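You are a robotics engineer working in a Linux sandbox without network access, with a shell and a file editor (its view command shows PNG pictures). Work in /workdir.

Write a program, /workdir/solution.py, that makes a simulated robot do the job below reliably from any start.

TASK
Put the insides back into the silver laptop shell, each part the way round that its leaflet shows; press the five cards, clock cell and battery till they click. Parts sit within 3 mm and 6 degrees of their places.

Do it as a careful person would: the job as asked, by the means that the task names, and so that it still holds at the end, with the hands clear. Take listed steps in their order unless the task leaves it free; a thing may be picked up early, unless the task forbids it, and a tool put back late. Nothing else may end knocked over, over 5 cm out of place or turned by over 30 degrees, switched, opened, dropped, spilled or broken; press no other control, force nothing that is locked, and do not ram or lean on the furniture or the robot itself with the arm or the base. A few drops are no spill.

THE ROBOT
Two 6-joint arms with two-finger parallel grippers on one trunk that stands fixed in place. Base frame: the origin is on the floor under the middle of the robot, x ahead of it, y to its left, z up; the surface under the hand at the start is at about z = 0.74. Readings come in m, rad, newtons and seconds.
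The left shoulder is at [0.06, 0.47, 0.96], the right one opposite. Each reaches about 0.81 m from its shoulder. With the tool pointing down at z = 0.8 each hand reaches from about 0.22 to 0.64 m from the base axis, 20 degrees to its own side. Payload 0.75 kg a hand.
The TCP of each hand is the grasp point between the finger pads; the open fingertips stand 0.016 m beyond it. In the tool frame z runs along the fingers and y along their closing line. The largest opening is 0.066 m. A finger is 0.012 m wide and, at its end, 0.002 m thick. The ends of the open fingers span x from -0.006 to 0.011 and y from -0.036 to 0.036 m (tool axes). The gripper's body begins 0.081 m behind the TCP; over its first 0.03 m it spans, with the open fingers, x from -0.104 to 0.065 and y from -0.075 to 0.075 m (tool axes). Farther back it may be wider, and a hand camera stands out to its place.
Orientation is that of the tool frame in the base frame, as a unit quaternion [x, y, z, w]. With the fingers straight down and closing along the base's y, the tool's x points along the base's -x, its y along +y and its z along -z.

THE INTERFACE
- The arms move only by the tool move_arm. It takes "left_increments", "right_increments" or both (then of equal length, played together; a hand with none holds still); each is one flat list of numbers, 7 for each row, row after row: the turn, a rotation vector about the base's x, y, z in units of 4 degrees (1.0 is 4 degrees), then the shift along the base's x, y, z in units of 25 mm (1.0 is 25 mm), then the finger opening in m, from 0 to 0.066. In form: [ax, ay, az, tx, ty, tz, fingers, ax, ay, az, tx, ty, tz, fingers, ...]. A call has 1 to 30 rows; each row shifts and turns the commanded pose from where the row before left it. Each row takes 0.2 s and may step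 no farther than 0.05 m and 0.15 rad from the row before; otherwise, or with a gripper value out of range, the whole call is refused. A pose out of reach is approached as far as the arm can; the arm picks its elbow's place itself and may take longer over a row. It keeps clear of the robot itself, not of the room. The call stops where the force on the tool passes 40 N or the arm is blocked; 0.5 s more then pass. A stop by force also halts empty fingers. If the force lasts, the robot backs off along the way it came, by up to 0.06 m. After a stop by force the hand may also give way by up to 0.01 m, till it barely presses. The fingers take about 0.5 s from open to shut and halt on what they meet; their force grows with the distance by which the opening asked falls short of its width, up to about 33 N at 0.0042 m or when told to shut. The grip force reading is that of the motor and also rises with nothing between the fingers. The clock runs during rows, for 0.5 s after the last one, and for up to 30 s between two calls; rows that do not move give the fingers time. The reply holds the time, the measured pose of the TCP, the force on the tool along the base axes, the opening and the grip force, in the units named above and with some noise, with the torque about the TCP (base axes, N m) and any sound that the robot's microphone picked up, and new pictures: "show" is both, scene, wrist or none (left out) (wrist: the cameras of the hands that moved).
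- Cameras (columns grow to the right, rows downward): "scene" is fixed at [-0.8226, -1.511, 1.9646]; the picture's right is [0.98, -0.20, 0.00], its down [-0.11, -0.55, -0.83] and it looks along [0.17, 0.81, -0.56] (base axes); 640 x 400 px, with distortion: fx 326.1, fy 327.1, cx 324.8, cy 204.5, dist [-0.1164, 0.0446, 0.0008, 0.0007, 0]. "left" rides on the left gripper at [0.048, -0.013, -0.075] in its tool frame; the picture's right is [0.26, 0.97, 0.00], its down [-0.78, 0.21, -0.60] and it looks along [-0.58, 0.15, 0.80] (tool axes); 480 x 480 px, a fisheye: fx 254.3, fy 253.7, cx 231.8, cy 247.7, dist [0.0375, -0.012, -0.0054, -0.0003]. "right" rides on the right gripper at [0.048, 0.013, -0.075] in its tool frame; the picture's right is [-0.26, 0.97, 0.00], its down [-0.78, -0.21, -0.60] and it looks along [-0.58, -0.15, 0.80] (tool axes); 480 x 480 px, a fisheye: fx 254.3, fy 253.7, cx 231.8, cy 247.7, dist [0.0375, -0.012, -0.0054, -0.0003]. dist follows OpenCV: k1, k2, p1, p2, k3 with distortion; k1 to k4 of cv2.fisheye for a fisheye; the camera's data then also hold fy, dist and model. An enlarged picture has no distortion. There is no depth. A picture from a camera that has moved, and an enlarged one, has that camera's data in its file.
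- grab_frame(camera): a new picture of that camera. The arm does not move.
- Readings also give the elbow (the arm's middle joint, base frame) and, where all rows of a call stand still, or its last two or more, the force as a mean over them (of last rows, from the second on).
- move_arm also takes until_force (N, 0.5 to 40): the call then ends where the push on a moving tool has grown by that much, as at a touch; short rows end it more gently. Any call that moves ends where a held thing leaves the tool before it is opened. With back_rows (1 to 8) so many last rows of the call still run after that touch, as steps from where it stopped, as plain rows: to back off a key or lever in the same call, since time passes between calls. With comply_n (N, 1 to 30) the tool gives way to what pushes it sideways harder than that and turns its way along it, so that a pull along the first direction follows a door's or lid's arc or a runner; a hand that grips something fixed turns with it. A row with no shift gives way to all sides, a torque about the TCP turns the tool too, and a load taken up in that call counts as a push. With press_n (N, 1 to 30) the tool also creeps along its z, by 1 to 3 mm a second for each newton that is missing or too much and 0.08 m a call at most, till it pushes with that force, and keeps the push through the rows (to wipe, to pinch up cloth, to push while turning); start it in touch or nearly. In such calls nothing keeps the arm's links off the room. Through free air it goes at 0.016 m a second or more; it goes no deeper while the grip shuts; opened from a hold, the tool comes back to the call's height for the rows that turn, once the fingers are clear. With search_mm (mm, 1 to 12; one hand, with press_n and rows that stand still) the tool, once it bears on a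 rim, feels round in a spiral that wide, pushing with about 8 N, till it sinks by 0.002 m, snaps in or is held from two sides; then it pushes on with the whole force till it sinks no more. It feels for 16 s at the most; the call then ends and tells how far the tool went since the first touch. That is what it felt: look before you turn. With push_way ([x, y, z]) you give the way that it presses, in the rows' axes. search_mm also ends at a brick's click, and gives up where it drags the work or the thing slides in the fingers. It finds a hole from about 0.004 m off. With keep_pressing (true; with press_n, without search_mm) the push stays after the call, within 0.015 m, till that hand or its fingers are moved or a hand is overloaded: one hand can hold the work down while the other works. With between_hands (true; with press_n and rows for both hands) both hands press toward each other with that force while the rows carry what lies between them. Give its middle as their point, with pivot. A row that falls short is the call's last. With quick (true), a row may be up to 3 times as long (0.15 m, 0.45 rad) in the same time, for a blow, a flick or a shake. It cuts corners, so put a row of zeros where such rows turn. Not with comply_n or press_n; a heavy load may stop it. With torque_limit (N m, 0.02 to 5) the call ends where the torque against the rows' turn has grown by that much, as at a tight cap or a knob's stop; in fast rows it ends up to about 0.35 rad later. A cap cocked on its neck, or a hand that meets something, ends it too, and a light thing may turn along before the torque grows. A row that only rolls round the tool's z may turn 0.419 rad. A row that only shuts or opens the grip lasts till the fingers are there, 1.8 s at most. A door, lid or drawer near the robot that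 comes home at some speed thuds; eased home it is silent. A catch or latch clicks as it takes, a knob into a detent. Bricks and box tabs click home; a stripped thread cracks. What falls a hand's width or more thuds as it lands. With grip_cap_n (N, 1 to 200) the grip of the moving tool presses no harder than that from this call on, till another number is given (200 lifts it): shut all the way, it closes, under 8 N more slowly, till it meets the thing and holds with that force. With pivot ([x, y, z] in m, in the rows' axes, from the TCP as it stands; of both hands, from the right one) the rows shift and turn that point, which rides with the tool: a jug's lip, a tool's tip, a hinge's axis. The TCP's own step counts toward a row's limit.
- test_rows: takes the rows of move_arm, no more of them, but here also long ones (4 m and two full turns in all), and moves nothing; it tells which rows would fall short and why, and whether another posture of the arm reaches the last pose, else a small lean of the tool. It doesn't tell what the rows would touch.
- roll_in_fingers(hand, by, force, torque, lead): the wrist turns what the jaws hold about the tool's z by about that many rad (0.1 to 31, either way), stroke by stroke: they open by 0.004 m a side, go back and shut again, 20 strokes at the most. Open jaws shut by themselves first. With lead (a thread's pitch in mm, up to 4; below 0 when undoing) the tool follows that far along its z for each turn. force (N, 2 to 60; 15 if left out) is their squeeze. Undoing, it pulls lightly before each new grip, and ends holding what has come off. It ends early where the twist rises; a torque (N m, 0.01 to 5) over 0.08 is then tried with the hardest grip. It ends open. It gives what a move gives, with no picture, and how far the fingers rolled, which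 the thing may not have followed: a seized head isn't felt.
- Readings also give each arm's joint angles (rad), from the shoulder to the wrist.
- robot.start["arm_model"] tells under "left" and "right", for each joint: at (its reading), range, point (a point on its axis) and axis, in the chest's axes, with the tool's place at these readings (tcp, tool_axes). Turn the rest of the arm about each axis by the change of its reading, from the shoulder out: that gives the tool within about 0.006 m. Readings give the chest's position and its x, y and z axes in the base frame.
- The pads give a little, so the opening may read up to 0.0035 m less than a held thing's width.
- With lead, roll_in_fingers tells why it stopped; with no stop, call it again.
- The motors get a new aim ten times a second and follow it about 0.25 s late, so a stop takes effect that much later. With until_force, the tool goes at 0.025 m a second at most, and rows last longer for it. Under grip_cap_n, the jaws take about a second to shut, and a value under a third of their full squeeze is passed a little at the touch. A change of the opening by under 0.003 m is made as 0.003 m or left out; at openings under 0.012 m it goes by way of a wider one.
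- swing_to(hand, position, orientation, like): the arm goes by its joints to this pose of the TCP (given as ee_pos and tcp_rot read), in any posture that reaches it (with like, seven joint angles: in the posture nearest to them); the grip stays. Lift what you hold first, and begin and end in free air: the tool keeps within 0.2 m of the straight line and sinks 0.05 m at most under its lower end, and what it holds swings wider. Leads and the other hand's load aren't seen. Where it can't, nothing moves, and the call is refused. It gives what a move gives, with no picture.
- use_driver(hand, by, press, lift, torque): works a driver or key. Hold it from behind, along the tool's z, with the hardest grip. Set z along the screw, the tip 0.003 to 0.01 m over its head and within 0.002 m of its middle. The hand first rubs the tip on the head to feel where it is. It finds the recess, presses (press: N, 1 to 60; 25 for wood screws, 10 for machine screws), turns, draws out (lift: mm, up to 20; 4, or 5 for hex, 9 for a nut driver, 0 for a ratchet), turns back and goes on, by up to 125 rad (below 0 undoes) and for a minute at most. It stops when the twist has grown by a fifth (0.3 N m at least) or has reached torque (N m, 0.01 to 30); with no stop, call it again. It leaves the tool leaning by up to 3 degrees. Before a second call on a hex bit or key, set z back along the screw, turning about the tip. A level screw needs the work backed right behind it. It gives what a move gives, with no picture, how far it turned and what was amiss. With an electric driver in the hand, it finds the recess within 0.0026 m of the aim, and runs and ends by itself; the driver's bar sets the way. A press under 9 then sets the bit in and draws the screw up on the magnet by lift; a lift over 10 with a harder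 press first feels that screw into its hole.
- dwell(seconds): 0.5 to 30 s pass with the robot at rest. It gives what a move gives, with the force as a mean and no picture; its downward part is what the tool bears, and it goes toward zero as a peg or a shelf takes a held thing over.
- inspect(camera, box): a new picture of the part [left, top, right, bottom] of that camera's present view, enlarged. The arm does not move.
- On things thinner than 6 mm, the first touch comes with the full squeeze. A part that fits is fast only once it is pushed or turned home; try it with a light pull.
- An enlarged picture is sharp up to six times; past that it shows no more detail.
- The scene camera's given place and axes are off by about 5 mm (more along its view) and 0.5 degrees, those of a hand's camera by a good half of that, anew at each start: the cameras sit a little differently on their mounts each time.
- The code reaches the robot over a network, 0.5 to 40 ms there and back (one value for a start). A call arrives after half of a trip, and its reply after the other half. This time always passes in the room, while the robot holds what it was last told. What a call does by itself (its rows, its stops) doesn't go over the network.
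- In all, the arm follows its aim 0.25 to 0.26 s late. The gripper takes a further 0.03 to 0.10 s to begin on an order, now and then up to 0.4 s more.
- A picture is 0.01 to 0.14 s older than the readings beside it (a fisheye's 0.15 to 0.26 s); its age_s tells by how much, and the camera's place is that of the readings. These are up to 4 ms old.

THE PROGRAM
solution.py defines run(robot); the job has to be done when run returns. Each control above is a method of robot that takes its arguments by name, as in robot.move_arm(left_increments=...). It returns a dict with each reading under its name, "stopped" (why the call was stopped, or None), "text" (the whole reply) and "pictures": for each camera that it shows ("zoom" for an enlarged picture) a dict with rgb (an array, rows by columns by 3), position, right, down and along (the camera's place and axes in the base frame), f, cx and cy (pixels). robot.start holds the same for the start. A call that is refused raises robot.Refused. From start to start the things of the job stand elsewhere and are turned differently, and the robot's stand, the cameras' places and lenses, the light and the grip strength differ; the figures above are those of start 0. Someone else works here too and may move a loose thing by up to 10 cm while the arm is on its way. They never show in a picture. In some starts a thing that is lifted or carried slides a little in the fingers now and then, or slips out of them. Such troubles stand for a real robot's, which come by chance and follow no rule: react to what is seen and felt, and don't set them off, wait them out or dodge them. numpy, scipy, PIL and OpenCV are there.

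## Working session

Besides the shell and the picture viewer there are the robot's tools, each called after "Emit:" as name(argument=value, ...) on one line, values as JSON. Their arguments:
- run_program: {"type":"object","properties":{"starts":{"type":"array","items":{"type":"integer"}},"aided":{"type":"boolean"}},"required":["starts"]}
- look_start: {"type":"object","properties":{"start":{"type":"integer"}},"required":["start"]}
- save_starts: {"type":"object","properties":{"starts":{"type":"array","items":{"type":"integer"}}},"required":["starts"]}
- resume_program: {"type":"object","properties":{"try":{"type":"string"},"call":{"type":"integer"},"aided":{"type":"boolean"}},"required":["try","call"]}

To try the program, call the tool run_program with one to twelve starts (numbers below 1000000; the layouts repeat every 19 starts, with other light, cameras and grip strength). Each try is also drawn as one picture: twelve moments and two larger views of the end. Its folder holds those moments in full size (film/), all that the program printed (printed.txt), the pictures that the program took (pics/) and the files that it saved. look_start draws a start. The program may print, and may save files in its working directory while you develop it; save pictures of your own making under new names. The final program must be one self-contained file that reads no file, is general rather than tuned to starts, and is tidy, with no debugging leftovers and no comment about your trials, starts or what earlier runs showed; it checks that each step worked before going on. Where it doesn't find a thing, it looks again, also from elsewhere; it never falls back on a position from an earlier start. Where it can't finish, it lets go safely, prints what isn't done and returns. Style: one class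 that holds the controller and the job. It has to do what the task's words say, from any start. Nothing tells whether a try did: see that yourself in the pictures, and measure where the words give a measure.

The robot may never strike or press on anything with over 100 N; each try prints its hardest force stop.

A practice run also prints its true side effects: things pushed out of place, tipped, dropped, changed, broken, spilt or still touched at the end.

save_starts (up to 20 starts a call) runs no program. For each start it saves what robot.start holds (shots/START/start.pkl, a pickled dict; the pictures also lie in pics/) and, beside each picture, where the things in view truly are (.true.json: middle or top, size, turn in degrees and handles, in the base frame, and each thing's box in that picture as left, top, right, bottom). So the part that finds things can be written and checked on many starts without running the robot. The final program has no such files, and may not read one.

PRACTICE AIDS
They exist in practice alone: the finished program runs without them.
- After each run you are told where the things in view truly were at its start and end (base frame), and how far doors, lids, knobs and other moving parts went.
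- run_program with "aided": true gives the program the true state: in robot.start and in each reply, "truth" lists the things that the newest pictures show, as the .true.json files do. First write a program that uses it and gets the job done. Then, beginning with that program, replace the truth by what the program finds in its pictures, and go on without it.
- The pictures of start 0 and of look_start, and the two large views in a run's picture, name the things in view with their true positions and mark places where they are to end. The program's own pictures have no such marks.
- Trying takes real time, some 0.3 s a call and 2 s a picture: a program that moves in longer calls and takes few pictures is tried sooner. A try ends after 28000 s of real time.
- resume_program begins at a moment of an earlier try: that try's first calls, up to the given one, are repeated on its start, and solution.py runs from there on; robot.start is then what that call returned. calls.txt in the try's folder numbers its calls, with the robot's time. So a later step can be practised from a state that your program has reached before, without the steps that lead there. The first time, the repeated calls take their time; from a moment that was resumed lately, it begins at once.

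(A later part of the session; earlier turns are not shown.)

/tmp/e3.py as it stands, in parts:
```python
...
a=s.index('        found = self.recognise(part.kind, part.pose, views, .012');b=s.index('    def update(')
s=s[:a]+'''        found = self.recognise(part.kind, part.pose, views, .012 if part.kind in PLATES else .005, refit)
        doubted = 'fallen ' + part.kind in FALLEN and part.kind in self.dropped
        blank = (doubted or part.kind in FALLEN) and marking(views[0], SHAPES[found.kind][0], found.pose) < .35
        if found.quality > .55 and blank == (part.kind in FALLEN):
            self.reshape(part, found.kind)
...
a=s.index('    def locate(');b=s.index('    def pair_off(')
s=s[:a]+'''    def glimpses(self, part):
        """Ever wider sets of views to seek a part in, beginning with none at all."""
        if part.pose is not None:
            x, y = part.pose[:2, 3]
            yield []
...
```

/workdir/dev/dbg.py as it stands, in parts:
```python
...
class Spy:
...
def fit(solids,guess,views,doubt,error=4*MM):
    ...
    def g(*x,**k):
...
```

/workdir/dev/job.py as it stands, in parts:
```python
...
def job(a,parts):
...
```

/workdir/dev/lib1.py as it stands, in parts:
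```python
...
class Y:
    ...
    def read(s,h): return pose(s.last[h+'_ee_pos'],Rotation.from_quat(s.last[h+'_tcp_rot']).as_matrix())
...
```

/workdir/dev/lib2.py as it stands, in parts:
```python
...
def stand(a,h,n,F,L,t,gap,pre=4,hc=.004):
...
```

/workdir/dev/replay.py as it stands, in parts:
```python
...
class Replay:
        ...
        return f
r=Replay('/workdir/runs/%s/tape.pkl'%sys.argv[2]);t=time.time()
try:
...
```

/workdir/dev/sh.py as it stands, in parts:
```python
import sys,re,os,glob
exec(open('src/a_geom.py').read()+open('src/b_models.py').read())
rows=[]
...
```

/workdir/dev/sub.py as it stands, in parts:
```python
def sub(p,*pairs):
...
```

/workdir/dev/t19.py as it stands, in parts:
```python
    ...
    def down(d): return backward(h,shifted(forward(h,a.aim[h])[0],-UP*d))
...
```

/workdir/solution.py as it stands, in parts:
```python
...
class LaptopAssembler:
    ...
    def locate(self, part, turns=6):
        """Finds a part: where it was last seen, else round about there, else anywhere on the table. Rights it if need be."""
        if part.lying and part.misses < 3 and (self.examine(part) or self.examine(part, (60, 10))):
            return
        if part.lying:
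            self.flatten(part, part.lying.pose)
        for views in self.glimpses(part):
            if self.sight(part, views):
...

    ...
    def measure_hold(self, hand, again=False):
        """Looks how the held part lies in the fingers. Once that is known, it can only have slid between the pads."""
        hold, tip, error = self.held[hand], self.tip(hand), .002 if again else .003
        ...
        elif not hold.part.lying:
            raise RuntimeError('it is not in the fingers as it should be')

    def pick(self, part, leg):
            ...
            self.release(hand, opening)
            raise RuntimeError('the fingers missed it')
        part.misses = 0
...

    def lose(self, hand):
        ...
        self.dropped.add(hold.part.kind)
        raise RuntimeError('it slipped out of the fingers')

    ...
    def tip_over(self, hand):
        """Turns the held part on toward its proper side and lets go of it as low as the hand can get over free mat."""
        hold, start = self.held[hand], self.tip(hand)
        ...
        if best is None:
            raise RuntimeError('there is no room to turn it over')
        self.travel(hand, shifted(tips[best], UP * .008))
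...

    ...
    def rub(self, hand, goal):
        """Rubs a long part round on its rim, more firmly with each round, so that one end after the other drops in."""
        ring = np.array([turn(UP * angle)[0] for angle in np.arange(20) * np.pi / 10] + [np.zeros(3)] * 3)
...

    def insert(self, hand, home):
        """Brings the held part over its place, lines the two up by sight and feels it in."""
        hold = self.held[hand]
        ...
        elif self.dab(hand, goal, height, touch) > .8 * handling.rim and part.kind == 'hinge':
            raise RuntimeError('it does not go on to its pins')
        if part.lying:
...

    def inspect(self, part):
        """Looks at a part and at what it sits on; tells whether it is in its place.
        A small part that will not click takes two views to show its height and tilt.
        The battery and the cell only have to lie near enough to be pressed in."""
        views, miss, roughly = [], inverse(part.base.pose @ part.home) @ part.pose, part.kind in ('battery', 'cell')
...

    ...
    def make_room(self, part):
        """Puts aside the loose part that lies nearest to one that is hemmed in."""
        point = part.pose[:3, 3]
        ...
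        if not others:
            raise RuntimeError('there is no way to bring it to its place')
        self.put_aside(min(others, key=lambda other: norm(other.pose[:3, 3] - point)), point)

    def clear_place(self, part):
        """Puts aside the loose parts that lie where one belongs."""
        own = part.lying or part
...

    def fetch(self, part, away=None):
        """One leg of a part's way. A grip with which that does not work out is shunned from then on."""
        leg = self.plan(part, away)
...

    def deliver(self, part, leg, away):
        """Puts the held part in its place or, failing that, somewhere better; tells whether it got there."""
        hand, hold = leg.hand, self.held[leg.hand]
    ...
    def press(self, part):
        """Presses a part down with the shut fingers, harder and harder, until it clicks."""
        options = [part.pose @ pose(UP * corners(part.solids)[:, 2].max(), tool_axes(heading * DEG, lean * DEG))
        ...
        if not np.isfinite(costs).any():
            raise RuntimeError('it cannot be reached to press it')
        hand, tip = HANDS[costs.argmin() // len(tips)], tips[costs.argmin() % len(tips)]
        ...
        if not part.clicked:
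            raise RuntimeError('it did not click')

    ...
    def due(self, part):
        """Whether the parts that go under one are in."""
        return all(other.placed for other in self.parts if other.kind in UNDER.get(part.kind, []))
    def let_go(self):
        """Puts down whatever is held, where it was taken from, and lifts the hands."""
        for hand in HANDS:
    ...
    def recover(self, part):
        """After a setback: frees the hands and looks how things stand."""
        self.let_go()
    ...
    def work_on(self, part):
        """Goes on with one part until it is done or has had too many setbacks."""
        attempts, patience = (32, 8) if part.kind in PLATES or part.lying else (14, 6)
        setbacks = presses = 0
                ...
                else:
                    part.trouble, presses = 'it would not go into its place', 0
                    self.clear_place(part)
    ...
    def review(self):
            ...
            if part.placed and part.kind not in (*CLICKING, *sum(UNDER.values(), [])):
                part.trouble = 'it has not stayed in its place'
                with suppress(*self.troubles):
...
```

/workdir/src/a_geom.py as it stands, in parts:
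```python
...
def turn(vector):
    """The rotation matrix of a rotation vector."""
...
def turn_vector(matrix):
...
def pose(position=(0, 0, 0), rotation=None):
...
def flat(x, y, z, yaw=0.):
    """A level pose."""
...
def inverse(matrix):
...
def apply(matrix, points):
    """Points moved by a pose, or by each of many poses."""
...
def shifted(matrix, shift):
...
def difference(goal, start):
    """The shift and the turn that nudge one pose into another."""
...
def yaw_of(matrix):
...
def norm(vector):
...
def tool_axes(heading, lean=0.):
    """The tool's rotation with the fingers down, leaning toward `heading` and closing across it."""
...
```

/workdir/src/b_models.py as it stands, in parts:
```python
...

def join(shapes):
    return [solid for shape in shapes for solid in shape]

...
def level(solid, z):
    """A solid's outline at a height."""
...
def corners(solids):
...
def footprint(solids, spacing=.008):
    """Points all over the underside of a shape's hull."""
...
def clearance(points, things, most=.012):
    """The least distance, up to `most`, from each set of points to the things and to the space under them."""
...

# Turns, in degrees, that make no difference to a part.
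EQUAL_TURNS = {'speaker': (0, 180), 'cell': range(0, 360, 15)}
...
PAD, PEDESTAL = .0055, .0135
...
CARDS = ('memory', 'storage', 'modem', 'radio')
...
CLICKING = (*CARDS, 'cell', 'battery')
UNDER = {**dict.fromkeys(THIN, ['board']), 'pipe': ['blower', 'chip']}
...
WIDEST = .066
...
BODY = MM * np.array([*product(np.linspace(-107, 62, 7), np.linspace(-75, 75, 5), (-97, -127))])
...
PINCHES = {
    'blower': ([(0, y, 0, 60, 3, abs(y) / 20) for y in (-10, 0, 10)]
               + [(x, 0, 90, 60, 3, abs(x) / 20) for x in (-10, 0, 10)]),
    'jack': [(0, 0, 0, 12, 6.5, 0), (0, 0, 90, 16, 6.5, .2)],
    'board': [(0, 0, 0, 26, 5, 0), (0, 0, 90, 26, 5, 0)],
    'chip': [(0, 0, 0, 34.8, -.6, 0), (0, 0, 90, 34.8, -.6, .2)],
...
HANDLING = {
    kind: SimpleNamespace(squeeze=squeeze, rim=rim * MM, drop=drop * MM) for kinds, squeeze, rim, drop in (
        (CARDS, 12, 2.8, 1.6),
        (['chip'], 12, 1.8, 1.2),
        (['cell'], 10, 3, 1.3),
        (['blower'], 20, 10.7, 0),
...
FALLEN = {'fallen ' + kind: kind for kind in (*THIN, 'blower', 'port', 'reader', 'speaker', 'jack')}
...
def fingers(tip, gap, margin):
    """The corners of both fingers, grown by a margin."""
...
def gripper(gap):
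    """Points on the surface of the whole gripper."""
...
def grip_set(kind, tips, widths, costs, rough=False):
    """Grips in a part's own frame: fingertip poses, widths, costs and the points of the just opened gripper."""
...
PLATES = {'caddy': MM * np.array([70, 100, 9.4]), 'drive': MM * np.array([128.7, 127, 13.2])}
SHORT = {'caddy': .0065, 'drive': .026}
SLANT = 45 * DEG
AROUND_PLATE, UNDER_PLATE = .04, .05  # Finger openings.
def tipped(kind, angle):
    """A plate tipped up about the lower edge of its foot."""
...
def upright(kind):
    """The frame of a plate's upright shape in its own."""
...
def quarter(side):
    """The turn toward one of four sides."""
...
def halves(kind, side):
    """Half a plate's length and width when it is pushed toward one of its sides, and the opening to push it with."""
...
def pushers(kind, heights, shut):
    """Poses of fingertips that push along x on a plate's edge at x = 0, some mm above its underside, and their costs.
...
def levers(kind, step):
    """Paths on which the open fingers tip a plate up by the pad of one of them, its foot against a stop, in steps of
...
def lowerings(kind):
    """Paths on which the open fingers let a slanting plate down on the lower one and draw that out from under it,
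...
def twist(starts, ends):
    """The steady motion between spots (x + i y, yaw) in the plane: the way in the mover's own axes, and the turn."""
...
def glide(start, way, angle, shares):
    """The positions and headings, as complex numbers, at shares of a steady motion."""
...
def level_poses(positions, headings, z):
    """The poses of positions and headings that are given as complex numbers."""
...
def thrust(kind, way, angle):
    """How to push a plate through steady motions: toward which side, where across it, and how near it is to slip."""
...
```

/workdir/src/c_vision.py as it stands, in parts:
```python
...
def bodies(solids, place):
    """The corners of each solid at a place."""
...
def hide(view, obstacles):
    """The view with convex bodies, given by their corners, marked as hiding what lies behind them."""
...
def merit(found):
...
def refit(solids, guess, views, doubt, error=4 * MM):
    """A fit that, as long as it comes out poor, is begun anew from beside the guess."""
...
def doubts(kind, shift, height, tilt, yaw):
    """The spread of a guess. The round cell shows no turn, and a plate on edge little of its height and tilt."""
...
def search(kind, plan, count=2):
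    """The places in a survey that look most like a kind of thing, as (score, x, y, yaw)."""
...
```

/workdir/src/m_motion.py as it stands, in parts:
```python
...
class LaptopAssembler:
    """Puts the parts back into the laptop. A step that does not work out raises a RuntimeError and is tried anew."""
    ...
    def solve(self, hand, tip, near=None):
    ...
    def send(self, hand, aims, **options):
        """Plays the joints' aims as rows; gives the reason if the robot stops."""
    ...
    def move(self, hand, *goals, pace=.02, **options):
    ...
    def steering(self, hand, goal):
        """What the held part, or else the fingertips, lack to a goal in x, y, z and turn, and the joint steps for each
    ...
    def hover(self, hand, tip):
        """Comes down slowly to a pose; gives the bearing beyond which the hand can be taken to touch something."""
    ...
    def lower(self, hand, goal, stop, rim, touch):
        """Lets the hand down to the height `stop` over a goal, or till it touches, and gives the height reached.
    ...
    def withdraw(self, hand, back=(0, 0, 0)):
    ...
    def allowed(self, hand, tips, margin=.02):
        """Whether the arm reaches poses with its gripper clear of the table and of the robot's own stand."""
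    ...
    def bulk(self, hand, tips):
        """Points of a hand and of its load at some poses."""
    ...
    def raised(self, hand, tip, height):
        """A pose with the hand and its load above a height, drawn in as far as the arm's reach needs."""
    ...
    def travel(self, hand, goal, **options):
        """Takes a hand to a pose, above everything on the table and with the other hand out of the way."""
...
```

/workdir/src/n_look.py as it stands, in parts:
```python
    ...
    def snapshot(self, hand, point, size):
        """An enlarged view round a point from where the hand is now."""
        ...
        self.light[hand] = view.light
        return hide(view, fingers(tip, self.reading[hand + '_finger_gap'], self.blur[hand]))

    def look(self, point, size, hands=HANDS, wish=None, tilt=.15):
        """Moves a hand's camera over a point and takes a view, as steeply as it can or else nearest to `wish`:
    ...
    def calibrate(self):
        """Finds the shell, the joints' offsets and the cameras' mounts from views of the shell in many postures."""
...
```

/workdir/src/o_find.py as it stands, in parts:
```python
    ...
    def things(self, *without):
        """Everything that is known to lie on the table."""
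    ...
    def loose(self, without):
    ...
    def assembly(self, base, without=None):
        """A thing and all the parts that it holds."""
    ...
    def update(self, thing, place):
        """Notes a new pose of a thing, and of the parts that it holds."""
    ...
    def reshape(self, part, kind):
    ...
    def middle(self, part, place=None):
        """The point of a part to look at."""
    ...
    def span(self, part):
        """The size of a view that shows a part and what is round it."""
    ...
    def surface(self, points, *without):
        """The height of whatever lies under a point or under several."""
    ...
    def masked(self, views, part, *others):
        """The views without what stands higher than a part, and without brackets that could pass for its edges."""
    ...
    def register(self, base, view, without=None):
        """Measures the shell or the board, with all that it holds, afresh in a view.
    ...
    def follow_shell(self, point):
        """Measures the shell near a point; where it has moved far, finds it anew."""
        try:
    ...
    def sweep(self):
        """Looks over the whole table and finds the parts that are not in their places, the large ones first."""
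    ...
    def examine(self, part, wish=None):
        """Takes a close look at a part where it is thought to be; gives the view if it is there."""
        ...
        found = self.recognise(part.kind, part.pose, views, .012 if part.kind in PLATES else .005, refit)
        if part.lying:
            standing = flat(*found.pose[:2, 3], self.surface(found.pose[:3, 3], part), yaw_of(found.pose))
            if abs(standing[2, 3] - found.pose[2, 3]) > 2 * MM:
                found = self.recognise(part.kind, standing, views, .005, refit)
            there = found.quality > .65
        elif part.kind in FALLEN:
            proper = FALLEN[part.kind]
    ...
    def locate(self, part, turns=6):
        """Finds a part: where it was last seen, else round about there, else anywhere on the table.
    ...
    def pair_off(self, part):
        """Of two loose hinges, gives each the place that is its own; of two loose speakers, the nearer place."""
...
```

```bash
cd /workdir; cat > /tmp/e.py <<'E'
exec(open('dev/sub.py').read())
sub('src/o_find.py',"""        if part.lying:
            if part.misses < 3 and (self.examine(part) or self.examine(part, (60, 10))):
                return
            if part.lying:
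                self.flatten(part, part.lying.pose)
""","""        if part.lying and part.misses < 3 and (self.examine(part) or self.examine(part, (60, 10))):
            return
        if part.lying:
            self.flatten(part, part.lying.pose)
""")
E
python3 /tmp/e.py
cat > src/q_handle.py <<'E'

    # Taking parts and putting them down.

    def pinch(self, hand, part):
        """Shuts the fingers with the squeeze that suits a part; gives their gap."""
        self.play(hand, [], opening=0, wait=1, grip_cap_n=HANDLING[part.kind].squeeze)
        return self.reading[hand + '_finger_gap']

    def approach(self, part, leg):
        """Brings the open fingers down round a part, after a last look at it; gives their opening."""
        hand = leg.hand
        gaps = np.minimum(leg.width + MM * np.array([14, 10, 7, 5, 3.5]), WIDEST)
        points = apply(part.pose @ leg.tip, np.array([gripper(gap) for gap in gaps])) + UP * 2 * MM
        roomiest = gaps[clearance(points, self.things(part), 1.5 * MM).argmax()]
        opening = AROUND_PLATE if part.lying else max(roomiest, .012)
        depth = min(corners(part.solids)[:, 2].max() - leg.tip[2, 3], .014)
        self.travel(hand, shifted(part.pose @ leg.tip, UP * (depth + .014)), opening=opening, wait=3)

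        views = self.masked([self.snapshot(hand, self.middle(part), self.span(part))], part)
        found = refit(part.solids, part.pose, views, doubts(part.kind, .003, .002, .02, .04))
        if found.quality > (.35 if part.lying else .5):
            self.update(part, found.pose)
        elif not leg.rough:
            raise RuntimeError('it has moved')

        goal = part.pose @ leg.tip
        touch = self.hover(hand, shifted(goal, UP * max(depth + .003, .006)))
        grounded = part.kind in (*CARDS, *FALLEN) and part.pose[2, 3] < self.table + PEDESTAL - 3 * MM
        stop = -2.5 * MM * min(2, part.misses + grounded)
        height = self.lower(hand, goal, stop, depth if opening < leg.width + .006 else -2 * MM, touch)
        if not stop - MM < height < 2.5 * MM:
            self.hop(hand, goal, 3 * MM)
            self.lower(hand, goal, stop, -2 * MM, touch)
        return opening

    def pick(self, part, leg):
        """Pinches a part, and checks by the fingers' gap that it is between them."""
        opening = self.approach(part, leg)
        gap = self.pinch(leg.hand, part)
        least = min(pinch[3] for pinch in PINCHES[part.kind]) * MM if leg.rough else leg.width
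        if not max(.002, least - .008) < gap < leg.width + .005:
            part.misses += 1
            self.release(leg.hand, opening)
            raise RuntimeError('the fingers missed it')
        place = inverse(self.tip(leg.hand)) @ part.pose
        place[1, 3] = inverse(leg.tip)[1, 3]
        self.held[leg.hand] = SimpleNamespace(part=part, place=place, width=min(leg.width, gap + .0035), seen=False)
        part.misses, part.placed = 0, False

    def measure_hold(self, hand, again=False):
        """Looks how the held part lies in the fingers. Once that is known, it can only have slid between the pads."""
        hold, tip, error = self.held[hand], self.tip(hand), .002 if again else .003
        part, guess = hold.part, tip @ hold.place
        view = self.snapshot(hand, self.middle(part, guess), self.span(part))
        solids, trust = part.solids, 1
        if part.kind == 'hinge':
            view, solids, trust = hide(view, bodies(solids[3:], guess)), solids[:3], np.array([1, 1, .3, .3, .3, .3])
        doubt = np.array(doubts(part.kind, error, error, .08, .08))
        if again:
            closing = np.square(hold.place[1, :3])
            least = .3 * MM * np.repeat([1, 2 / self.span(part)], 3)
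            doubt = doubt * np.sqrt(np.abs(np.r_[1 - closing, closing])) + least

        found = (fit if part.lying else refit)(solids, guess, [view], doubt * trust, 2 * error)
        if found.quality < .7 and not part.lying:
            score = 1.2 * merit(found)
            for tilt in (0, .1, -.1, .2, -.2):
                slid = fit(solids, tip @ pose(UP * 2 * MM, turn([0, tilt, 0])) @ hold.place, [view], doubt, 2 * error)
                if slid.quality > .55 and merit(slid) > score:
                    found, score = slid, merit(slid)
        change = difference(found.pose, guess)
        if found.quality > (.33 if norm(change[:3]) < 2.5 * MM and norm(change[3:]) < 5 * DEG else .45):
            hold.place, hold.seen = inverse(tip) @ found.pose, True
        elif not part.lying:
            raise RuntimeError('it is not in the fingers as it should be')

    def lose(self, hand):
        """Notes that the held part has fallen, to be sought under the hand."""
        hold, self.held[hand] = self.held[hand], None
        place = self.tip(hand) @ hold.place
        hold.part.pose = flat(*place[:2, 3], self.surface(place[:3, 3], hold.part), yaw_of(place))
        self.dropped.add(hold.part.kind)
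        raise RuntimeError('it slipped out of the fingers')

    def release(self, hand, opening=None):
        """Opens the fingers a little and draws them up. A plate on edge is first left to settle between them."""
        hold, self.held[hand] = self.held[hand], None
        if hold:
            hold.part.pose = self.tip(hand) @ hold.place
        self.play(hand, [], opening=opening or max(hold.width + .0035, .012), wait=2, grip_cap_n=200)
        if hold and hold.part.lying:
            self.play(hand, [], wait=3)
            self.play(hand, [], opening=AROUND_PLATE, wait=3)
        tip = self.tip(hand)
        self.move(hand, shifted(tip, UP * .006), pace=.002)
        self.move(hand, self.raised(hand, self.tip(hand), tip[2, 3] + .03), pace=.01)

    def over(self, hand, place, height):
        """The pose of the fingertips with the held part some way above a place."""
        return shifted(place @ inverse(self.held[hand].place), UP * height)

    def put_down(self, hand, place):
        hold, height = self.held[hand], .016
        self.travel(hand, self.over(hand, place, .026), wait=3)
        if hold.seen:
            with suppress(RuntimeError):
                self.measure_hold(hand, again=True)
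                height = .005
        touch = self.hover(hand, self.over(hand, place, height))
        self.lower(hand, place, -.01, 0, touch)
        self.release(hand)
        if hold.part.lying:
            hold.part.pose = flat(*hold.part.pose[:2, 3], place[2, 3], yaw_of(hold.part.pose))

    def tip_over(self, hand):
        """Turns the held part on toward its proper side and lets go of it as low as the hand can get over free mat."""
        part, width, start = self.held[hand].part, self.held[hand].width, self.tip(hand)
        turned = pose(rotation=tool_axes(0, (76 if 'jack' in part.kind else 112) * DEG - np.arcsin(start[2, 0])))
        turned[2, 3] = max(.013 - apply(turned, BODY)[:, 2].min(), .003 - self.bulk(hand, turned)[:, 2].min())
        places = self.free_places(part)
        places = places[places[:, 2, 3] < self.table + .002]
        tips = places @ turned
        rooms = clearance(places[:, None, :3, 3] - UP * .1, self.things(), self.span(part) / 2 + .02)
        costs = self.strain(hand, flat(0, 0, .01) @ tips, True) + 5 * norm((tips - start)[:, :3, 3]) - 150 * rooms
        for best in np.argsort(costs)[:np.isfinite(costs).sum()]:
            if clearance(self.bulk(hand, tips[best]), self.things()) > .008:
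                break
        else:
            raise RuntimeError('there is no room to turn it over')
        self.travel(hand, shifted(tips[best], UP * .008))
        self.move(hand, tips[best], pace=.002, wait=2)
        self.release(hand, width + .014)
        part.pose = flat(*part.pose[:2, 3], self.table, yaw_of(places[best]))

    # Putting parts into their places.

    def dab(self, hand, goal, height, touch):
        """As long as the held part rests on a rim, sets it down again on a widening spiral. Gives its last height."""
        hold, top = self.held[hand], height
        handling, overhang = HANDLING[hold.part.kind], -apply(inverse(hold.place), gripper(hold.width))[:, 2].min()
        depth = handling.rim - handling.drop
        for count in range(1, 13):
            if height < max(handling.drop + .35 * depth, overhang + .9 * MM, top - .7 * depth):
                break
            spot = shifted(goal, .3 * MM * np.sqrt(count) * np.array([np.cos(2.4 * count), np.sin(2.4 * count), 0]))
            self.hop(hand, spot, 3.5 * MM)
            top, height = max(top, height), self.lower(hand, spot, -.004, height, touch)
        return height

    def rub(self, hand, goal):
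        """Rubs a long part round on its rim, more firmly with each round, so that one end after the other drops in."""
        ring = np.array([turn(UP * angle)[0] for angle in np.arange(20) * np.pi / 10] + [np.zeros(3)] * 3)
        for force in (.7, 1.4, 2.1, 2.8):
            miss, _ = self.steering(hand, goal)
            if miss[2] > -2.5 * MM:
                break
            tip = shifted(self.tip(hand), (*miss[:2], 0))
            path = [self.solve(hand, shifted(tip, 1.5 * MM * ray)) for ray in ring]
            self.play(hand, path, push=force * np.cross(ring, UP) - 2 * UP, free=False)

    def insert(self, hand, home):
        """Brings the held part over its place, lines the two up by sight and feels it in."""
        hold = self.held[hand]
        part, rim = hold.part, HANDLING[hold.part.kind].rim
        target, part.clicks = part.base.pose @ home, self.clicks
        self.travel(hand, self.over(hand, target, .026), wait=3)
        self.measure_hold(hand, again=True)
        view = self.snapshot(hand, target[:3, 3], max(self.span(part) + .04, .13))
        goal = self.register(part.base, hide(view, bodies(part.solids, self.tip(hand) @ hold.place))) @ home
        touch = self.hover(hand, self.over(hand, goal, rim + 4.5 * MM))
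        height = self.lower(hand, goal, -.004, rim, touch)
        if part.kind == 'battery':
            self.rub(hand, goal)
        else:
            height = self.dab(hand, goal, height, touch)
        if part.kind == 'hinge' and height > .8 * rim:
            raise RuntimeError('it does not go on to its pins')
        if part.lying:
            self.lay_down(hand)
        else:
            self.release(hand)

    def inspect(self, part):
        """Looks at a part and at what it sits on; tells whether it is in its place.
        A small part that will not click takes two views to show its height and tilt.
        The battery and the cell only have to lie near enough to be pressed in."""
        roughly = part.kind in ('battery', 'cell')
        play = 2 if roughly else 1.25 if part.placed else 1
        miss = inverse(part.base.pose @ part.home) @ part.pose
        seats = [flat(0, 0, 0, yaw * DEG) for yaw in EQUAL_TURNS.get(part.kind, [0])]
        seat = min(seats, key=lambda turned: abs(yaw_of(inverse(turned) @ miss)))
        views, doubt, points = [], doubts(part.kind, .003, .003, .08, .08), corners(part.solids)
        for wish in None, (90, 20):
            view = self.look(self.middle(part), self.span(part) + .03, wish=wish)
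            base = self.register(part.base, view, part)
            views += self.masked([view], part)
            views[-1].camera = inverse(base @ part.home) @ view.camera
            found = max(fit(part.solids, seat, views, doubt, .005), refit(part.solids, miss, views, doubt, .005),
                        key=merit)
            miss = found.pose if found.quality > .5 else miss
            offset, height = norm(miss[:2, 3]), (apply(miss, points) - points)[:, 2].max()
            askew = 0 if part.kind == 'cell' else abs(yaw_of(inverse(seat) @ miss))
            part.placed = (found.quality > .55 and offset < 2.2 * MM * play and askew < 4 * DEG * play
                           and (roughly or height < 3.2 * MM * play))
            if part.placed and part.kind in (*CLICKING, *PLATES, 'board') or found.quality > .75 and offset > 4 * MM:
                break
        self.update(part, part.base.pose @ part.home @ (flat(*miss[:2, 3], 0, yaw_of(miss)) if part.placed else miss))
        return part.placed

    def press(self, part):
        """Presses a part down with the shut fingers, harder and harder, until it clicks."""
        top = UP * corners(part.solids)[:, 2].max()
        tips = [part.pose @ pose(top, tool_axes(heading * DEG, lean * DEG))
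                for heading in range(0, 360, 30) for lean in range(-18, 49, 6)]
        tips = np.array([shifted(tip, UP * abs(tip[2, 0]) * 5 * MM) for tip in tips])
        free = clearance(apply(tips, gripper(0)), self.things(part)) > 2 * MM
        costs = np.where(free, [self.strain(hand, tips) + 4 * tips[:, 2, 0] ** 2 for hand in HANDS], np.inf)
        if not np.isfinite(costs).any():
            raise RuntimeError('it cannot be reached to press it')
        hand, tip = HANDS[costs.argmin() // len(tips)], tips[costs.argmin() % len(tips)]
        self.travel(hand, shifted(tip, UP * .02), opening=0, grip_cap_n=10)
        self.hover(hand, shifted(tip, UP * .003))
        for force in (8, 13, 19, 25, 30):
            stopped = self.send(hand, [self.aim[hand]] * 8, press_n=force, push_way=[0, 0, -1])
            part.clicked = self.clicks > part.clicks
            if stopped or part.clicked:
                break
        self.move(hand, shifted(self.tip(hand), UP * .02), pace=.005)
        if not part.clicked:
            raise RuntimeError('it did not click')

    def deliver(self, part, leg, away):
        """Puts the held part in its place or, failing that, somewhere better; tells whether it got there."""
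        hand, hold = leg.hand, self.held[leg.hand]
        if leg.towed:
            self.move(hand, *flat(0, 0, .004) @ self.tow_path(part, leg.relay) @ inverse(hold.place), pace=.008)
            self.release(hand)
            return True
        self.move(hand, shifted(self.tip(hand), UP * .02), pace=.005)
        if part.kind in FALLEN and leg.relay is None:
            self.tip_over(hand)
            return True
        if not leg.rough and part.kind not in FALLEN:
            self.measure_hold(hand)
            grip = grip_set(part.kind, [shifted(inverse(hold.place), UP * .9 * MM)], [hold.width], [0])
            leg = self.route(part, grip, np.array([[0 if other == hand else np.inf] for other in HANDS]), away)
        if np.isfinite(leg.cost) and leg.relay is None:
            self.insert(hand, leg.home)
            return self.inspect(part)
        self.put_down(hand, part.pose if leg.relay is None else leg.relay)
        return leg.relay is not None

    def fetch(self, part, away=None):
        """One leg of a part's way. A grip with which that does not work out is shunned from then on."""
        leg = self.plan(part, away)
        if leg:
            part.shunned.append(leg.tip)
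            self.pick(part, leg)
            if self.deliver(part, leg, away):
                part.shunned.pop()
        elif away is None:
            self.make_room(part)
        else:
            raise RuntimeError(f'the {part.kind} is in its way')

    def put_aside(self, part, point):
        self.locate(part)
        if part.kind not in PINCHES:
            raise RuntimeError(f'the {part.kind} is in its way')
        self.fetch(part, point)

    def make_room(self, part):
        """Puts aside the loose part that lies nearest to one that is hemmed in."""
        point = part.pose[:3, 3]
        others = [other for other in self.loose(part) if other.kind in PINCHES]
        distances = [norm(other.pose[:3, 3] - point) for other in others]
        if min(distances, default=np.inf) >= ROOM + .1:
            raise RuntimeError('there is no way to bring it to its place')
        self.put_aside(others[np.argmin(distances)], point)

    def clear_place(self, part):
        """Puts aside the loose parts that lie where one belongs."""
        own = part.lying or part
        home = part.base.pose @ own.home
        for other in self.loose(part):
            if clearance(apply(home, footprint(own.solids)) - UP * .02, [other]) < -2 * MM:
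                self.put_aside(other, home[:3, 3])
E
cat > src/r_plates.py <<'E'

    # The caddy and the drive.

    def easiest(self, part, paths, costs, gap, margin):
        """Out of some paths for the fingertips, the easiest that an arm can follow without touching other things."""
        totals = []
        for hand in HANDS:
            smooth = np.abs(np.diff(self.solve(hand, paths), axis=1)).max((1, 2)) < 1.2
            totals.append(np.where(smooth, self.strain(hand, paths).mean(1) + costs, np.inf))
        for index in np.argsort(totals, axis=None)[:np.isfinite(totals).sum()]:
            hand, choice = divmod(index, len(paths))
            if clearance(apply(paths[choice], gripper(gap)), self.things(part), margin).min() >= margin:
                return SimpleNamespace(hand=HANDS[hand], choice=choice, path=paths[choice], gap=gap,
                                       cost=totals[hand][choice])
        return None

    def berths(self, part):
        """Poses along the shell's rim where a plate can be tipped up, each with the easiest way to do that."""
        paths, costs = levers(part.kind, 15)
        paths = np.concatenate([flat(-.006, 0, 0) @ paths[:, :1], paths], 1)
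        tried = [place for kind, place in self.tried_berths if kind == part.kind]
        others, found = self.things(part, *self.assembly(self.shell)), []
        for side in range(4):
            out, along = np.roll(SHELL_HALVES, side)
            frame, back = self.shell.pose @ quarter(side), -out - PLATES[part.kind][0] / 2
            for across in np.arange(.004 - along, along - .004, .012):
                place = frame @ flat(back, across, 0)
                grip = frame @ flat(back, np.clip(across, .028 - along, along - .028), 0)
                worn = sum(norm((place - before)[:3, 3]) < .04 for before in tried) > 2
                if worn or clearance(apply(place, footprint(part.solids)), others) <= .004:
                    continue
                berth = self.easiest(part, grip @ paths, costs, WIDEST, 1.5 * MM)
                if berth:
                    berth.place, berth.grip = place, grip
                    berth.cost += 4 * max(0, abs(across) + .06 - along) / .06
                    found.append(berth)
        return found

    def pushing(self, part, side, places, heights=None):
        """The easiest way, if any, to push a plate toward a side, through poses that are turned to that side.
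        Fingers that start near the table's edge keep higher, so that they cannot catch on it."""
        length, _, gap = halves(part.kind, side)
        rears = np.array([places[0] @ flat(-.005, 0, 0), *places]) @ flat(-length, 0, 0)
        heights = heights or ((4.5, 7) if cv2.pointPolygonTest(self.mat, rears[0, :2, 3], True) > .035 else (7,))
        for shut in (False, True) if norm(rears[-1, :3, 3] - rears[0, :3, 3]) < .09 else (False,):
            tips, costs = pushers(part.kind, heights, shut)
            push = self.easiest(part, rears @ tips[:, None], costs, 0 if shut else gap, .6 * MM)
            if push:
                push.places = places
                return push
        return None

    def floor_plan(self, part):
        """Functions that tell how far points x + i y lie from other things, and how far inside the mat's edge."""
        step, (taken, mat) = .002, np.zeros((2, 900, 900), np.uint8)
        for thing in self.things(part):
            for solid in thing.solids:
                outline = apply(thing.pose, level(solid, 0))[:, :2]
                cv2.fillConvexPoly(taken, np.int32(np.rint((outline + (0, .9)) / step)), 1)
        cv2.fillConvexPoly(mat, np.int32((self.mat + (0, .9)) / step), 1)

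        def gauge(mask):
            distances = cv2.distanceTransform(mask, cv2.DIST_L2, 5) * step
            return lambda points: distances[tuple(
                np.clip(np.rint(np.array([points.imag + .9, points.real]) / step), 0, 899).astype(int))]

        return gauge(1 - taken), gauge(mat)

    def push_graph(self, part, berths):
        """Spots (x + i y, yaw) for a plate: its own, the berths', and free ones scattered over the mat between them.
        With them goes a function that tells which steady motions from a spot keep clear and on the mat."""
        room, inland = self.floor_plan(part)
        edge = .3 * PLATES[part.kind][0]
        tips = np.array([(1, 1), (-1, 1), (-1, -1), (1, -1), (1, 1)]) * PLATES[part.kind][:2] / 2 @ (1, 1j)
        outline = np.concatenate([np.linspace(start, end, 8, endpoint=False) for start, end in pairwise(tips)])
        places = part.pose, *(berth.place for berth in berths)
        known = np.array([(complex(*place[:2, 3]), yaw_of(place)) for place in places])
        random = np.random.default_rng(0).random((3, 90000))
        spots = np.c_[.15 + .55 * random[0] + 1.4j * (random[1] - .5), 2 * np.pi * random[2]]
        spots = spots[inland(spots[:, 0]) > edge]
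        for point in outline:
            spots = spots[room(spots[:, 0] + np.exp(1j * spots[:, 1]) * point) > .007]
        detour = np.abs(spots[:, 0] - known[0, 0]) + np.abs(spots[:, :1] - known[1:, 0]).min(1)

        def passable(start, way, angle):
            positions, headings = glide(start, way, angle, np.linspace(0, 1, 11))
            rooms = room(positions[..., None] + headings[..., None] * outline).min(2)
            needed = np.minimum(np.linspace(rooms[:, 0], rooms[:, -1], 11).T - .002, .005)
            on_mat = inland(positions) >= np.minimum(inland(positions[:, :1]), .9 * edge)
            return (rooms >= needed).all(1) & (rooms[:, 1:-2] > 0).all(1) & on_mat.all(1)

        return np.vstack([known, spots[np.argsort(detour * random[0, :len(spots)] ** .3)[:2000]]]), passable

    def push_reach(self, part, spots):
        """By side and spot: which of the ways to push a plate are within an arm's reach."""
        tips = np.concatenate([pushers(part.kind, (4.5,), shut)[0] for shut in (False, True)])
        places = level_poses(spots[:, 0], np.exp(1j * spots[:, 1]), self.table)[:, None]
        rears = (places @ quarter(side) @ flat(-halves(part.kind, side)[0], 0, 0) for side in range(4))
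        return np.array([np.hstack([self.allowed(hand, rear @ tips) for hand in HANDS]) for rear in rears])

    def push_between(self, part, start, end):
        """The easiest way, if any, to push a plate steadily from one spot to another."""
        way, angle = twist(start, end)
        side, across, _ = thrust(part.kind, way, angle)
        positions, headings = glide(start, way, angle, np.linspace(0, 1, int(abs(way) / .012) + 2))
        return self.pushing(part, side, level_poses(positions, headings * 1j ** side, self.table) @ flat(0, across, 0))

    def next_push(self, part, berths):
        """The first of the fewest steady pushes that take a plate to a berth, if there are any, by an A* search."""
        spots, passable = self.push_graph(part, berths)
        able, count = self.push_reach(part, spots), len(berths)
        ends = np.array([berth.cost / 3 for berth in berths])
        remaining = np.r_[0, ends, 1 + (3 * np.abs(spots[count + 1:, :1] - spots[1:count + 1, 0]) + ends).min(1)]
        brink = 100 * np.maximum(0, STAND + .03 + .5 * PLATES[part.kind][0] - spots[:, 0].real)
        queue, firsts, waiting = [(0, 0, 0, 0)], {}, np.ones(len(spots), bool)
        while queue:
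            _, cost, here, before = heappop(queue)
            if not waiting[here]:
                continue
            if here:
                push = self.push_between(part, spots[before], spots[here])
                if not push:
                    continue
                firsts[here] = firsts.get(before, push)
                if here <= count:
                    return firsts[here]
            waiting[here] = False
            way, angle = twist(spots[here], spots)
            side, _, slip = thrust(part.kind, way, angle)
            totals = cost + 1 + 3 * np.abs(way) + .5 * slip ** 2 + brink
            near = np.flatnonzero((slip < 1) & (np.abs(way) < .2) & waiting)
            near = near[(able[side[near], here] & able[side[near], near]).any(1)]
            for index in near[passable(spots[here], way[near], angle[near])]:
                heappush(queue, (totals[index] + remaining[index], totals[index], index, here))
        return None

    def shove(self, part, push):
        hand, first, places = push.hand, push.path[0], push.places
        self.travel(hand, shifted(first, UP * .025), opening=push.gap, grip_cap_n=200)
        touch = self.hover(hand, shifted(first, UP * .012))
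        if self.lower(hand, first, 0, -1, touch) > 3 * MM:
            self.withdraw(hand)
            raise RuntimeError('the fingers met something beside it')
        self.move(hand, *push.path[1:], pace=.007, push=.7 * places[len(places) // 2, :3, 0], free=False)
        reached = places[norm(push.path[1:, :3, 3] - self.tip(hand)[:3, 3]).argmin()]
        self.withdraw(hand, -.004 * reached[:3, 0])
        self.update(part, reached @ inverse(places[0]) @ part.pose)

    def lever(self, part, berth, offset, vigour):
        """Presses a plate, which lies at an offset from its berth, against the shell with one finger's pad and tips
        it up on to its foot. The foot wedges the shell aside by about half the plate's thickness."""
        hand, ahead, (length, _, thickness) = berth.hand, berth.place[:3, 0], PLATES[part.kind]
        path = flat(*(offset - ahead * (offset @ ahead))) @ (berth.grip @ levers(part.kind, 2)[0][berth.choice])
        first = shifted(path[0], ahead * (offset @ ahead - .006))
        self.travel(hand, shifted(first, UP * .025), opening=WIDEST, grip_cap_n=200)
        touch = self.hover(hand, shifted(first, UP * .012))
        self.lower(hand, first, 0, -1, touch)
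        self.move(hand, path[0], pace=.003, push=2 * ahead, free=False, wait=2)
        miss = (self.tip(hand) - path[0])[:3, 3]
        if abs(miss @ ahead) > .007:
            self.withdraw(hand, -.004 * ahead)
            raise RuntimeError('it does not lie against the shell')

        angles = np.radians(np.arange(2, 91, 2))[:, None]
        along, onward = ahead * np.cos(angles) - UP * np.sin(angles), ahead * np.sin(angles) + UP * np.cos(angles)
        push = along * np.interp(angles, np.radians([0, 60, 80, 90]), [3.5, 6, 5, 2]) + onward * np.cos(angles)
        rim = self.surface(apply(berth.place, (length / 2 + MM, 0, 0)), part) - self.table
        overhang = np.maximum(0, thickness * np.sin(angles) - rim * np.abs(np.tan(angles)))
        yielding = vigour * thickness * np.interp(angles, np.radians([50, 90]), [0, .55])
        shifts = miss * (1, 1, 0) + ahead * (overhang + yielding)
        joints = [self.solve(hand, shifted(tip, shift)) for tip, shift in zip(path[1:], shifts)]
        self.play(hand, joints, push=vigour * push, free=False, wait=2)
        self.move(hand, shifted(self.tip(hand), UP * .012), pace=.002)
        self.withdraw(hand)

    def stand_up(self, part, berth):
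        """Sets a plate on edge, more vigorously with each try, and takes it to be an upright part from then on."""
        kind, ahead, offset = part.kind, berth.place[:3, 0], (part.pose - berth.place)[:3, 3] * (1, 1, 0)
        tries = sum(other == kind for other, _ in self.tried_berths)
        self.tried_berths.append((kind, berth.place))
        self.lever(part, berth, offset, min(1.4, 1 + .2 * tries))
        part.lying = SimpleNamespace(kind=kind, solids=part.solids, home=part.home, pose=flat(*offset) @ berth.place)
        self.reshape(part, 'upright ' + kind)
        part.home = part.home @ flat(-SHORT[kind], 0, 0) @ tipped(kind, SLANT) @ upright(kind)
        backed = shifted(part.lying.pose, -ahead * (offset @ ahead + PLATES[kind][2]))
        part.pose = backed @ tipped(kind, np.pi / 2) @ upright(kind)
        before = self.shell.pose
        self.follow_shell(part.pose[:3, 3] + .1 * ahead)
        part.pose = self.shell.pose @ inverse(before) @ part.pose

    def flatten(self, part, place):
        """Takes an upright plate to be a lying one again."""
        self.reshape(part, part.lying.kind)
        part.home, part.pose, part.lying, part.misses = part.lying.home, place, None, 0

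    def lay_down(self, hand):
        """Lets a plate that stands on its foot at a slant down into the shell, as gently as there is room for."""
        hold, tip = self.held[hand], self.tip(hand)
        kind = hold.part.lying.kind
        place = tip @ hold.place @ inverse(upright(kind)) @ inverse(tipped(kind, SLANT))
        place = flat(*place[:2, 3], self.table + .004, yaw_of(place)) @ flat(min(SHORT[kind], .006), 0, 0)
        paths, drops = lowerings(kind)
        paths, costs = place @ paths, np.full(len(paths), np.inf)
        for index in np.flatnonzero(np.isfinite(self.strain(hand, paths).sum(1))):
            swing = norm(turn_vector(paths[index, 0, :3, :3] @ tip[:3, :3].T))
            room = clearance(apply(paths[index], gripper(UNDER_PLATE)), self.things(), .0015).min()
            costs[index] = drops[index] / 3 + 4 * swing + 5e3 * (.0015 - room)
        self.held[hand] = None
        self.flatten(hold.part, place)
        self.play(hand, [], opening=UNDER_PLATE, wait=3, grip_cap_n=200)
        self.move(hand, *paths[costs.argmin()], pace=.004)
        self.withdraw(hand)

    def nudge(self, part):
        """Pushes a plate that lies on or near its place toward it, from the side where it stands out most.
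        While it does not budge, the other sides are tried in turn."""
        home, choices = part.base.pose @ part.home, []
        if abs(yaw_of(inverse(home) @ part.pose)) > 30 * DEG:
            raise RuntimeError('it lies across the shell')
        for side in range(4):
            frame, (length, width, _) = home @ quarter(side), halves(part.kind, side)
            rear = apply(inverse(frame) @ part.pose @ quarter(side), [(-length, -width, 0), (-length, width, 0)])
            out, across, height = -length - rear[:, 0].min(), rear[:, 1].mean(), max(0, rear[:, 2].mean())
            places = frame @ [flat(x, across, height) for x in np.linspace(-out, .002, 5)]
            choices.append((min(out, .003) + height / 2, side, places))
        _, side, places = sorted(choices, reverse=True)[part.misses % 4]
        push = self.pushing(part, side, places, (3, 4, 5, 6, 7, 8))
        if not push:
            raise RuntimeError('the fingers have no room to push it home')
        self.shove(part, push)

    def coax(self, part):
        """One step for a plate that lies flat: a nudge if it is in the shell, else a push or tipping it up."""
        before = (inverse(self.shell.pose) @ part.pose)[:3, 3]
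        if np.all(np.abs(before[:2]) < SHELL_HALVES):
            if part.misses > 5:
                raise RuntimeError('it is stuck short of its place')
            self.nudge(part)
            self.inspect(part)
            budged = norm((inverse(self.shell.pose) @ part.pose)[:3, 3] - before) >= MM
            part.misses = 0 if budged else part.misses + 1
            return
        berths, push = self.berths(part), None
        for berth in berths:
            miss = inverse(berth.place) @ part.pose
            short, aside, askew = -miss[0, 3], abs(miss[1, 3]), abs(yaw_of(miss))
            if short < .015 and aside < .007 and askew < 6 * DEG:
                self.stand_up(part, berth)
                return
            if short < .035 and aside < .007 and askew < 20 * DEG:
                push = self.pushing(part, 0, np.array([part.pose, *self.tow_path(part, berth.place)]))
        if berths and not push:
            push = self.next_push(part, berths)
        if push:
            self.shove(part, push)
        else:
            self.make_room(part)
E
cat > src/z_job.py <<'E'

    # The job.

    def done(self, part):
        return part.placed and (part.clicked or part.kind not in CLICKING)

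    def due(self, part):
        """Whether the parts that go under one are in."""
        return all(other.placed for other in self.parts if other.kind in UNDER.get(part.kind, []))

    def let_go(self):
        """Puts down whatever is held, where it was taken from, and lifts the hands."""
        for hand in HANDS:
            with suppress(*self.troubles):
                if self.held[hand]:
                    self.put_down(hand, self.held[hand].part.pose)
            with suppress(*self.troubles):
                if self.held[hand]:
                    self.release(hand)
                elif self.tip(hand)[2, 3] < self.table + .04:
                    self.withdraw(hand)

    def recover(self, part):
        """After a setback: frees the hands and looks how things stand."""
        self.let_go()
        with suppress(*self.troubles):
            home = (part.base.pose @ part.home)[:3, 3]
            self.follow_shell((self.shell.pose[:3, 3] + 2 * home) / 3)
            if part.pose is not None and not part.lying and norm(part.pose[:2, 3] - home[:2]) < .008:
                self.inspect(part)

    def advance(self, part):
        """Takes a part one step nearer to its place."""
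        part.trouble = 'it would not go into its place'
        self.clear_place(part)
        self.pair_off(part)
        self.locate(part)
        if part.kind in PLATES:
            self.coax(part)
        else:
            self.fetch(part)

    def work_on(self, part):
        """Goes on with one part until it is done or has had too many setbacks.
        One that does not click when pressed twice is taken out and put in again."""
        attempts, patience = (32, 8) if part.kind in PLATES or part.lying else (14, 6)
        setbacks = presses = 0
        for _ in range(attempts):
            try:
                if part.placed and presses < 2:
                    presses += 1
                    self.press(part)
                else:
                    presses = 0
                    self.advance(part)
            except self.troubles as trouble:
                part.trouble, setbacks = str(trouble), setbacks + 1
                self.recover(part)
            if self.done(part) or setbacks >= patience or part.pose is None:
                return

    def review(self):
        """Looks again at the parts that are neither latched nor held down by others."""
        for part in self.parts:
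            if part.placed and part.kind not in (*CLICKING, *join(UNDER.values())):
                part.trouble = 'it has not stayed in its place'
                with suppress(*self.troubles):
                    self.inspect(part)

    def assemble(self, parts):
        """Goes through some parts in their order, and up to twice more for any that are left undone."""
        for _ in range(3):
            self.sweep()
            for part in parts:
                if not self.done(part) and self.due(part):
                    if part.kind == 'caddy':
                        self.sweep()  # The plates are pushed across the table, which has to be known afresh.
                    self.work_on(part)
            self.review()
            if all(map(self.done, parts)):
                return

    def run(self):
        """Does the job. The tall hinges are easily knocked out, so they wait till all else is in."""
        try:
            self.calibrate()
            self.assemble([part for part in self.parts if part.kind != 'hinge'])
            self.assemble(self.parts)
        except self.troubles as trouble:
            print(f'The work broke off: {trouble}.')
        self.let_go()
        for hand in HANDS:
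            with suppress(*self.troubles):
                self.travel(hand, PARKED[hand], opening=WIDEST)
        for part in self.parts:
            if not self.done(part):
                print(f'Not done: the {part.kind} ({part.trouble}).')


def run(robot):
    LaptopAssembler(robot).run()
E
cat > /tmp/e.py <<'E'
exec(open('dev/sub.py').read())
sub('src/b_models.py',"""# Turns, in degrees, that make""","""SHELL_HALVES = .185, .1225

# Turns, in degrees, that make""",
"""def join(shapes):
    return [solid for shape in shapes for solid in shape]""","""def join(lists):
    return [item for items in lists for item in items]""")
E
python3 /tmp/e.py
awk 'length>120{print FILENAME": "FNR": "length}' src/*.py; cat src/[a-z]_*.py > /tmp/b/new.py; wc /tmp/b/new.py; (python3 dev/replay.py /tmp/b/new.py 064_start90 & python3 dev/replay.py /tmp/b/new.py 064_start95; wait)
```

```text
  2502  17839 136095 /tmp/b/new.py
064_start95 complete calls 1576 worst 0 179s
064_start90 complete calls 1284 worst 0 186s
```

```bash
cd /workdir; cp -r src src_tidy; python3 - <<'E'
s=open('dev/replay.py').read()
s=s.replace("r=Replay(","""SEEN=set();M=sys.monitoring;M.use_tool_id(1,'cov')
def line(code,n):
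    if code.co_filename==sys.argv[1]: SEEN.add(n)
    return M.DISABLE
M.register_callback(1,M.events.LINE,line);M.set_events(1,M.events.LINE)
r=Replay(""")+"pickle.dump(SEEN,open('/tmp/b/cov_%s.pkl'%sys.argv[2],'wb'))\n"
open('dev/replay.py','w').write(s)
E
cat > dev/lint.py <<'E'
import sys,ast,builtins,dis,types
src=open(sys.argv[1]).read();code=compile(src,'x','exec');G={};exec(code,G)
tree=ast.parse(src)
def walk(c):
    yield c
    for k in c.co_consts:
        if isinstance(k,types.CodeType): yield from walk(k)
used=set()
for c in walk(code):
    for i in dis.get_instructions(c):
        if i.opname in('LOAD_GLOBAL','LOAD_NAME'):
            used.add(i.argval)
            if i.argval not in G and not hasattr(builtins,i.argval) and i.argval!='__name__': print('undefined',i.argval,c.co_name)
print('unused globals',[g for g in G if g not in used and not g.startswith('__')])
cls=G['LaptopAssembler'];attrs={n.attr for n in ast.walk(tree) if isinstance(n,ast.Attribute) and isinstance(n.value,ast.Name) and n.value.id=='self' and isinstance(n.ctx,ast.Load)}
sets={n.attr for n in ast.walk(tree) if isinstance(n,ast.Attribute) and isinstance(n.value,ast.Name) and n.value.id=='self' and isinstance(n.ctx,ast.Store)}
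print('unknown self.',attrs-sets-set(vars(cls)),'unused',(sets|{k for k in vars(cls) if not k.startswith('__')})-attrs)
for f in ast.walk(tree):
    if isinstance(f,ast.FunctionDef):
        st={n.id for n in ast.walk(f) if isinstance(n,ast.Name) and isinstance(n.ctx,ast.Store)}|{a.arg for a in f.args.args}
        ld={n.id for n in ast.walk(f) if isinstance(n,ast.Name) and isinstance(n.ctx,ast.Load)}
        if st-ld-{'_','self'}: print('unused locals',f.name,st-ld-{'_','self'})
        sh=st&set(G)
        if sh: print('shadows',f.name,sh)
print('long',[i+1 for i,l in enumerate(src.split('\n')) if len(l)>120])
E
python3 dev/lint.py /tmp/b/new.py; printf '%s\n' 79 80 82 86 89 90 95 | xargs -P2 -I{} python3 dev/replay.py /tmp/b/new.py 064_start{} > /tmp/b/replay.txt 2>&1; cat /tmp/b/replay.txt
```

```text
unused globals ['run']
unknown self. set() unused {'run'}
long []
064_start79 complete calls 1118 worst 0 133s
Exception ignored in: <function _removeHandlerRef at 0x7f0a8d93d440>
Traceback (most recent call last):
  File "/workdir/dev/replay.py", line 30, in line
TypeError: 'NoneType' object is not subscriptable
064_start80 complete calls 1299 worst 0 169s
Exception ignored in: <function _removeHandlerRef at 0x7fdd7f974a40>
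Traceback (most recent call last):
  File "/workdir/dev/replay.py", line 30, in line
TypeError: 'NoneType' object is not subscriptable
064_start82 complete calls 1340 worst 0 145s
Exception ignored in: <function _removeHandlerRef at 0x7fbf701f8fe0>
Traceback (most recent call last):
  File "/workdir/dev/replay.py", line 30, in line
TypeError: 'NoneType' object is not subscriptable
064_start86 complete calls 1190 worst 0 146s
Exception ignored in: <function _removeHandlerRef at 0x7f9b5592a2a0>
Traceback (most recent call last):
  File "/workdir/dev/replay.py", line 30, in line
TypeError: 'NoneType' object is not subscriptable
064_start89 complete calls 1297 worst 0 140s
Exception ignored in: <function _removeHandlerRef at 0x7fec95981620>
Traceback (most recent call last):
  File "/workdir/dev/replay.py", line 30, in line
TypeError: 'NoneType' object is not subscriptable
064_start90 complete calls 1284 worst 0 177s
Exception ignored in: <function _removeHandlerRef at 0x7f4f22b4bec0>
Traceback (most recent call last):
  File "/workdir/dev/replay.py", line 30, in line
TypeError: 'NoneType' object is not subscriptable
064_start95 complete calls 1576 worst 0 147s
Exception ignored in: <function _removeHandlerRef at 0x7fbae412a2a0>
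Traceback (most recent call last):
  File "/workdir/dev/replay.py", line 30, in line
TypeError: 'NoneType' object is not subscriptable
```

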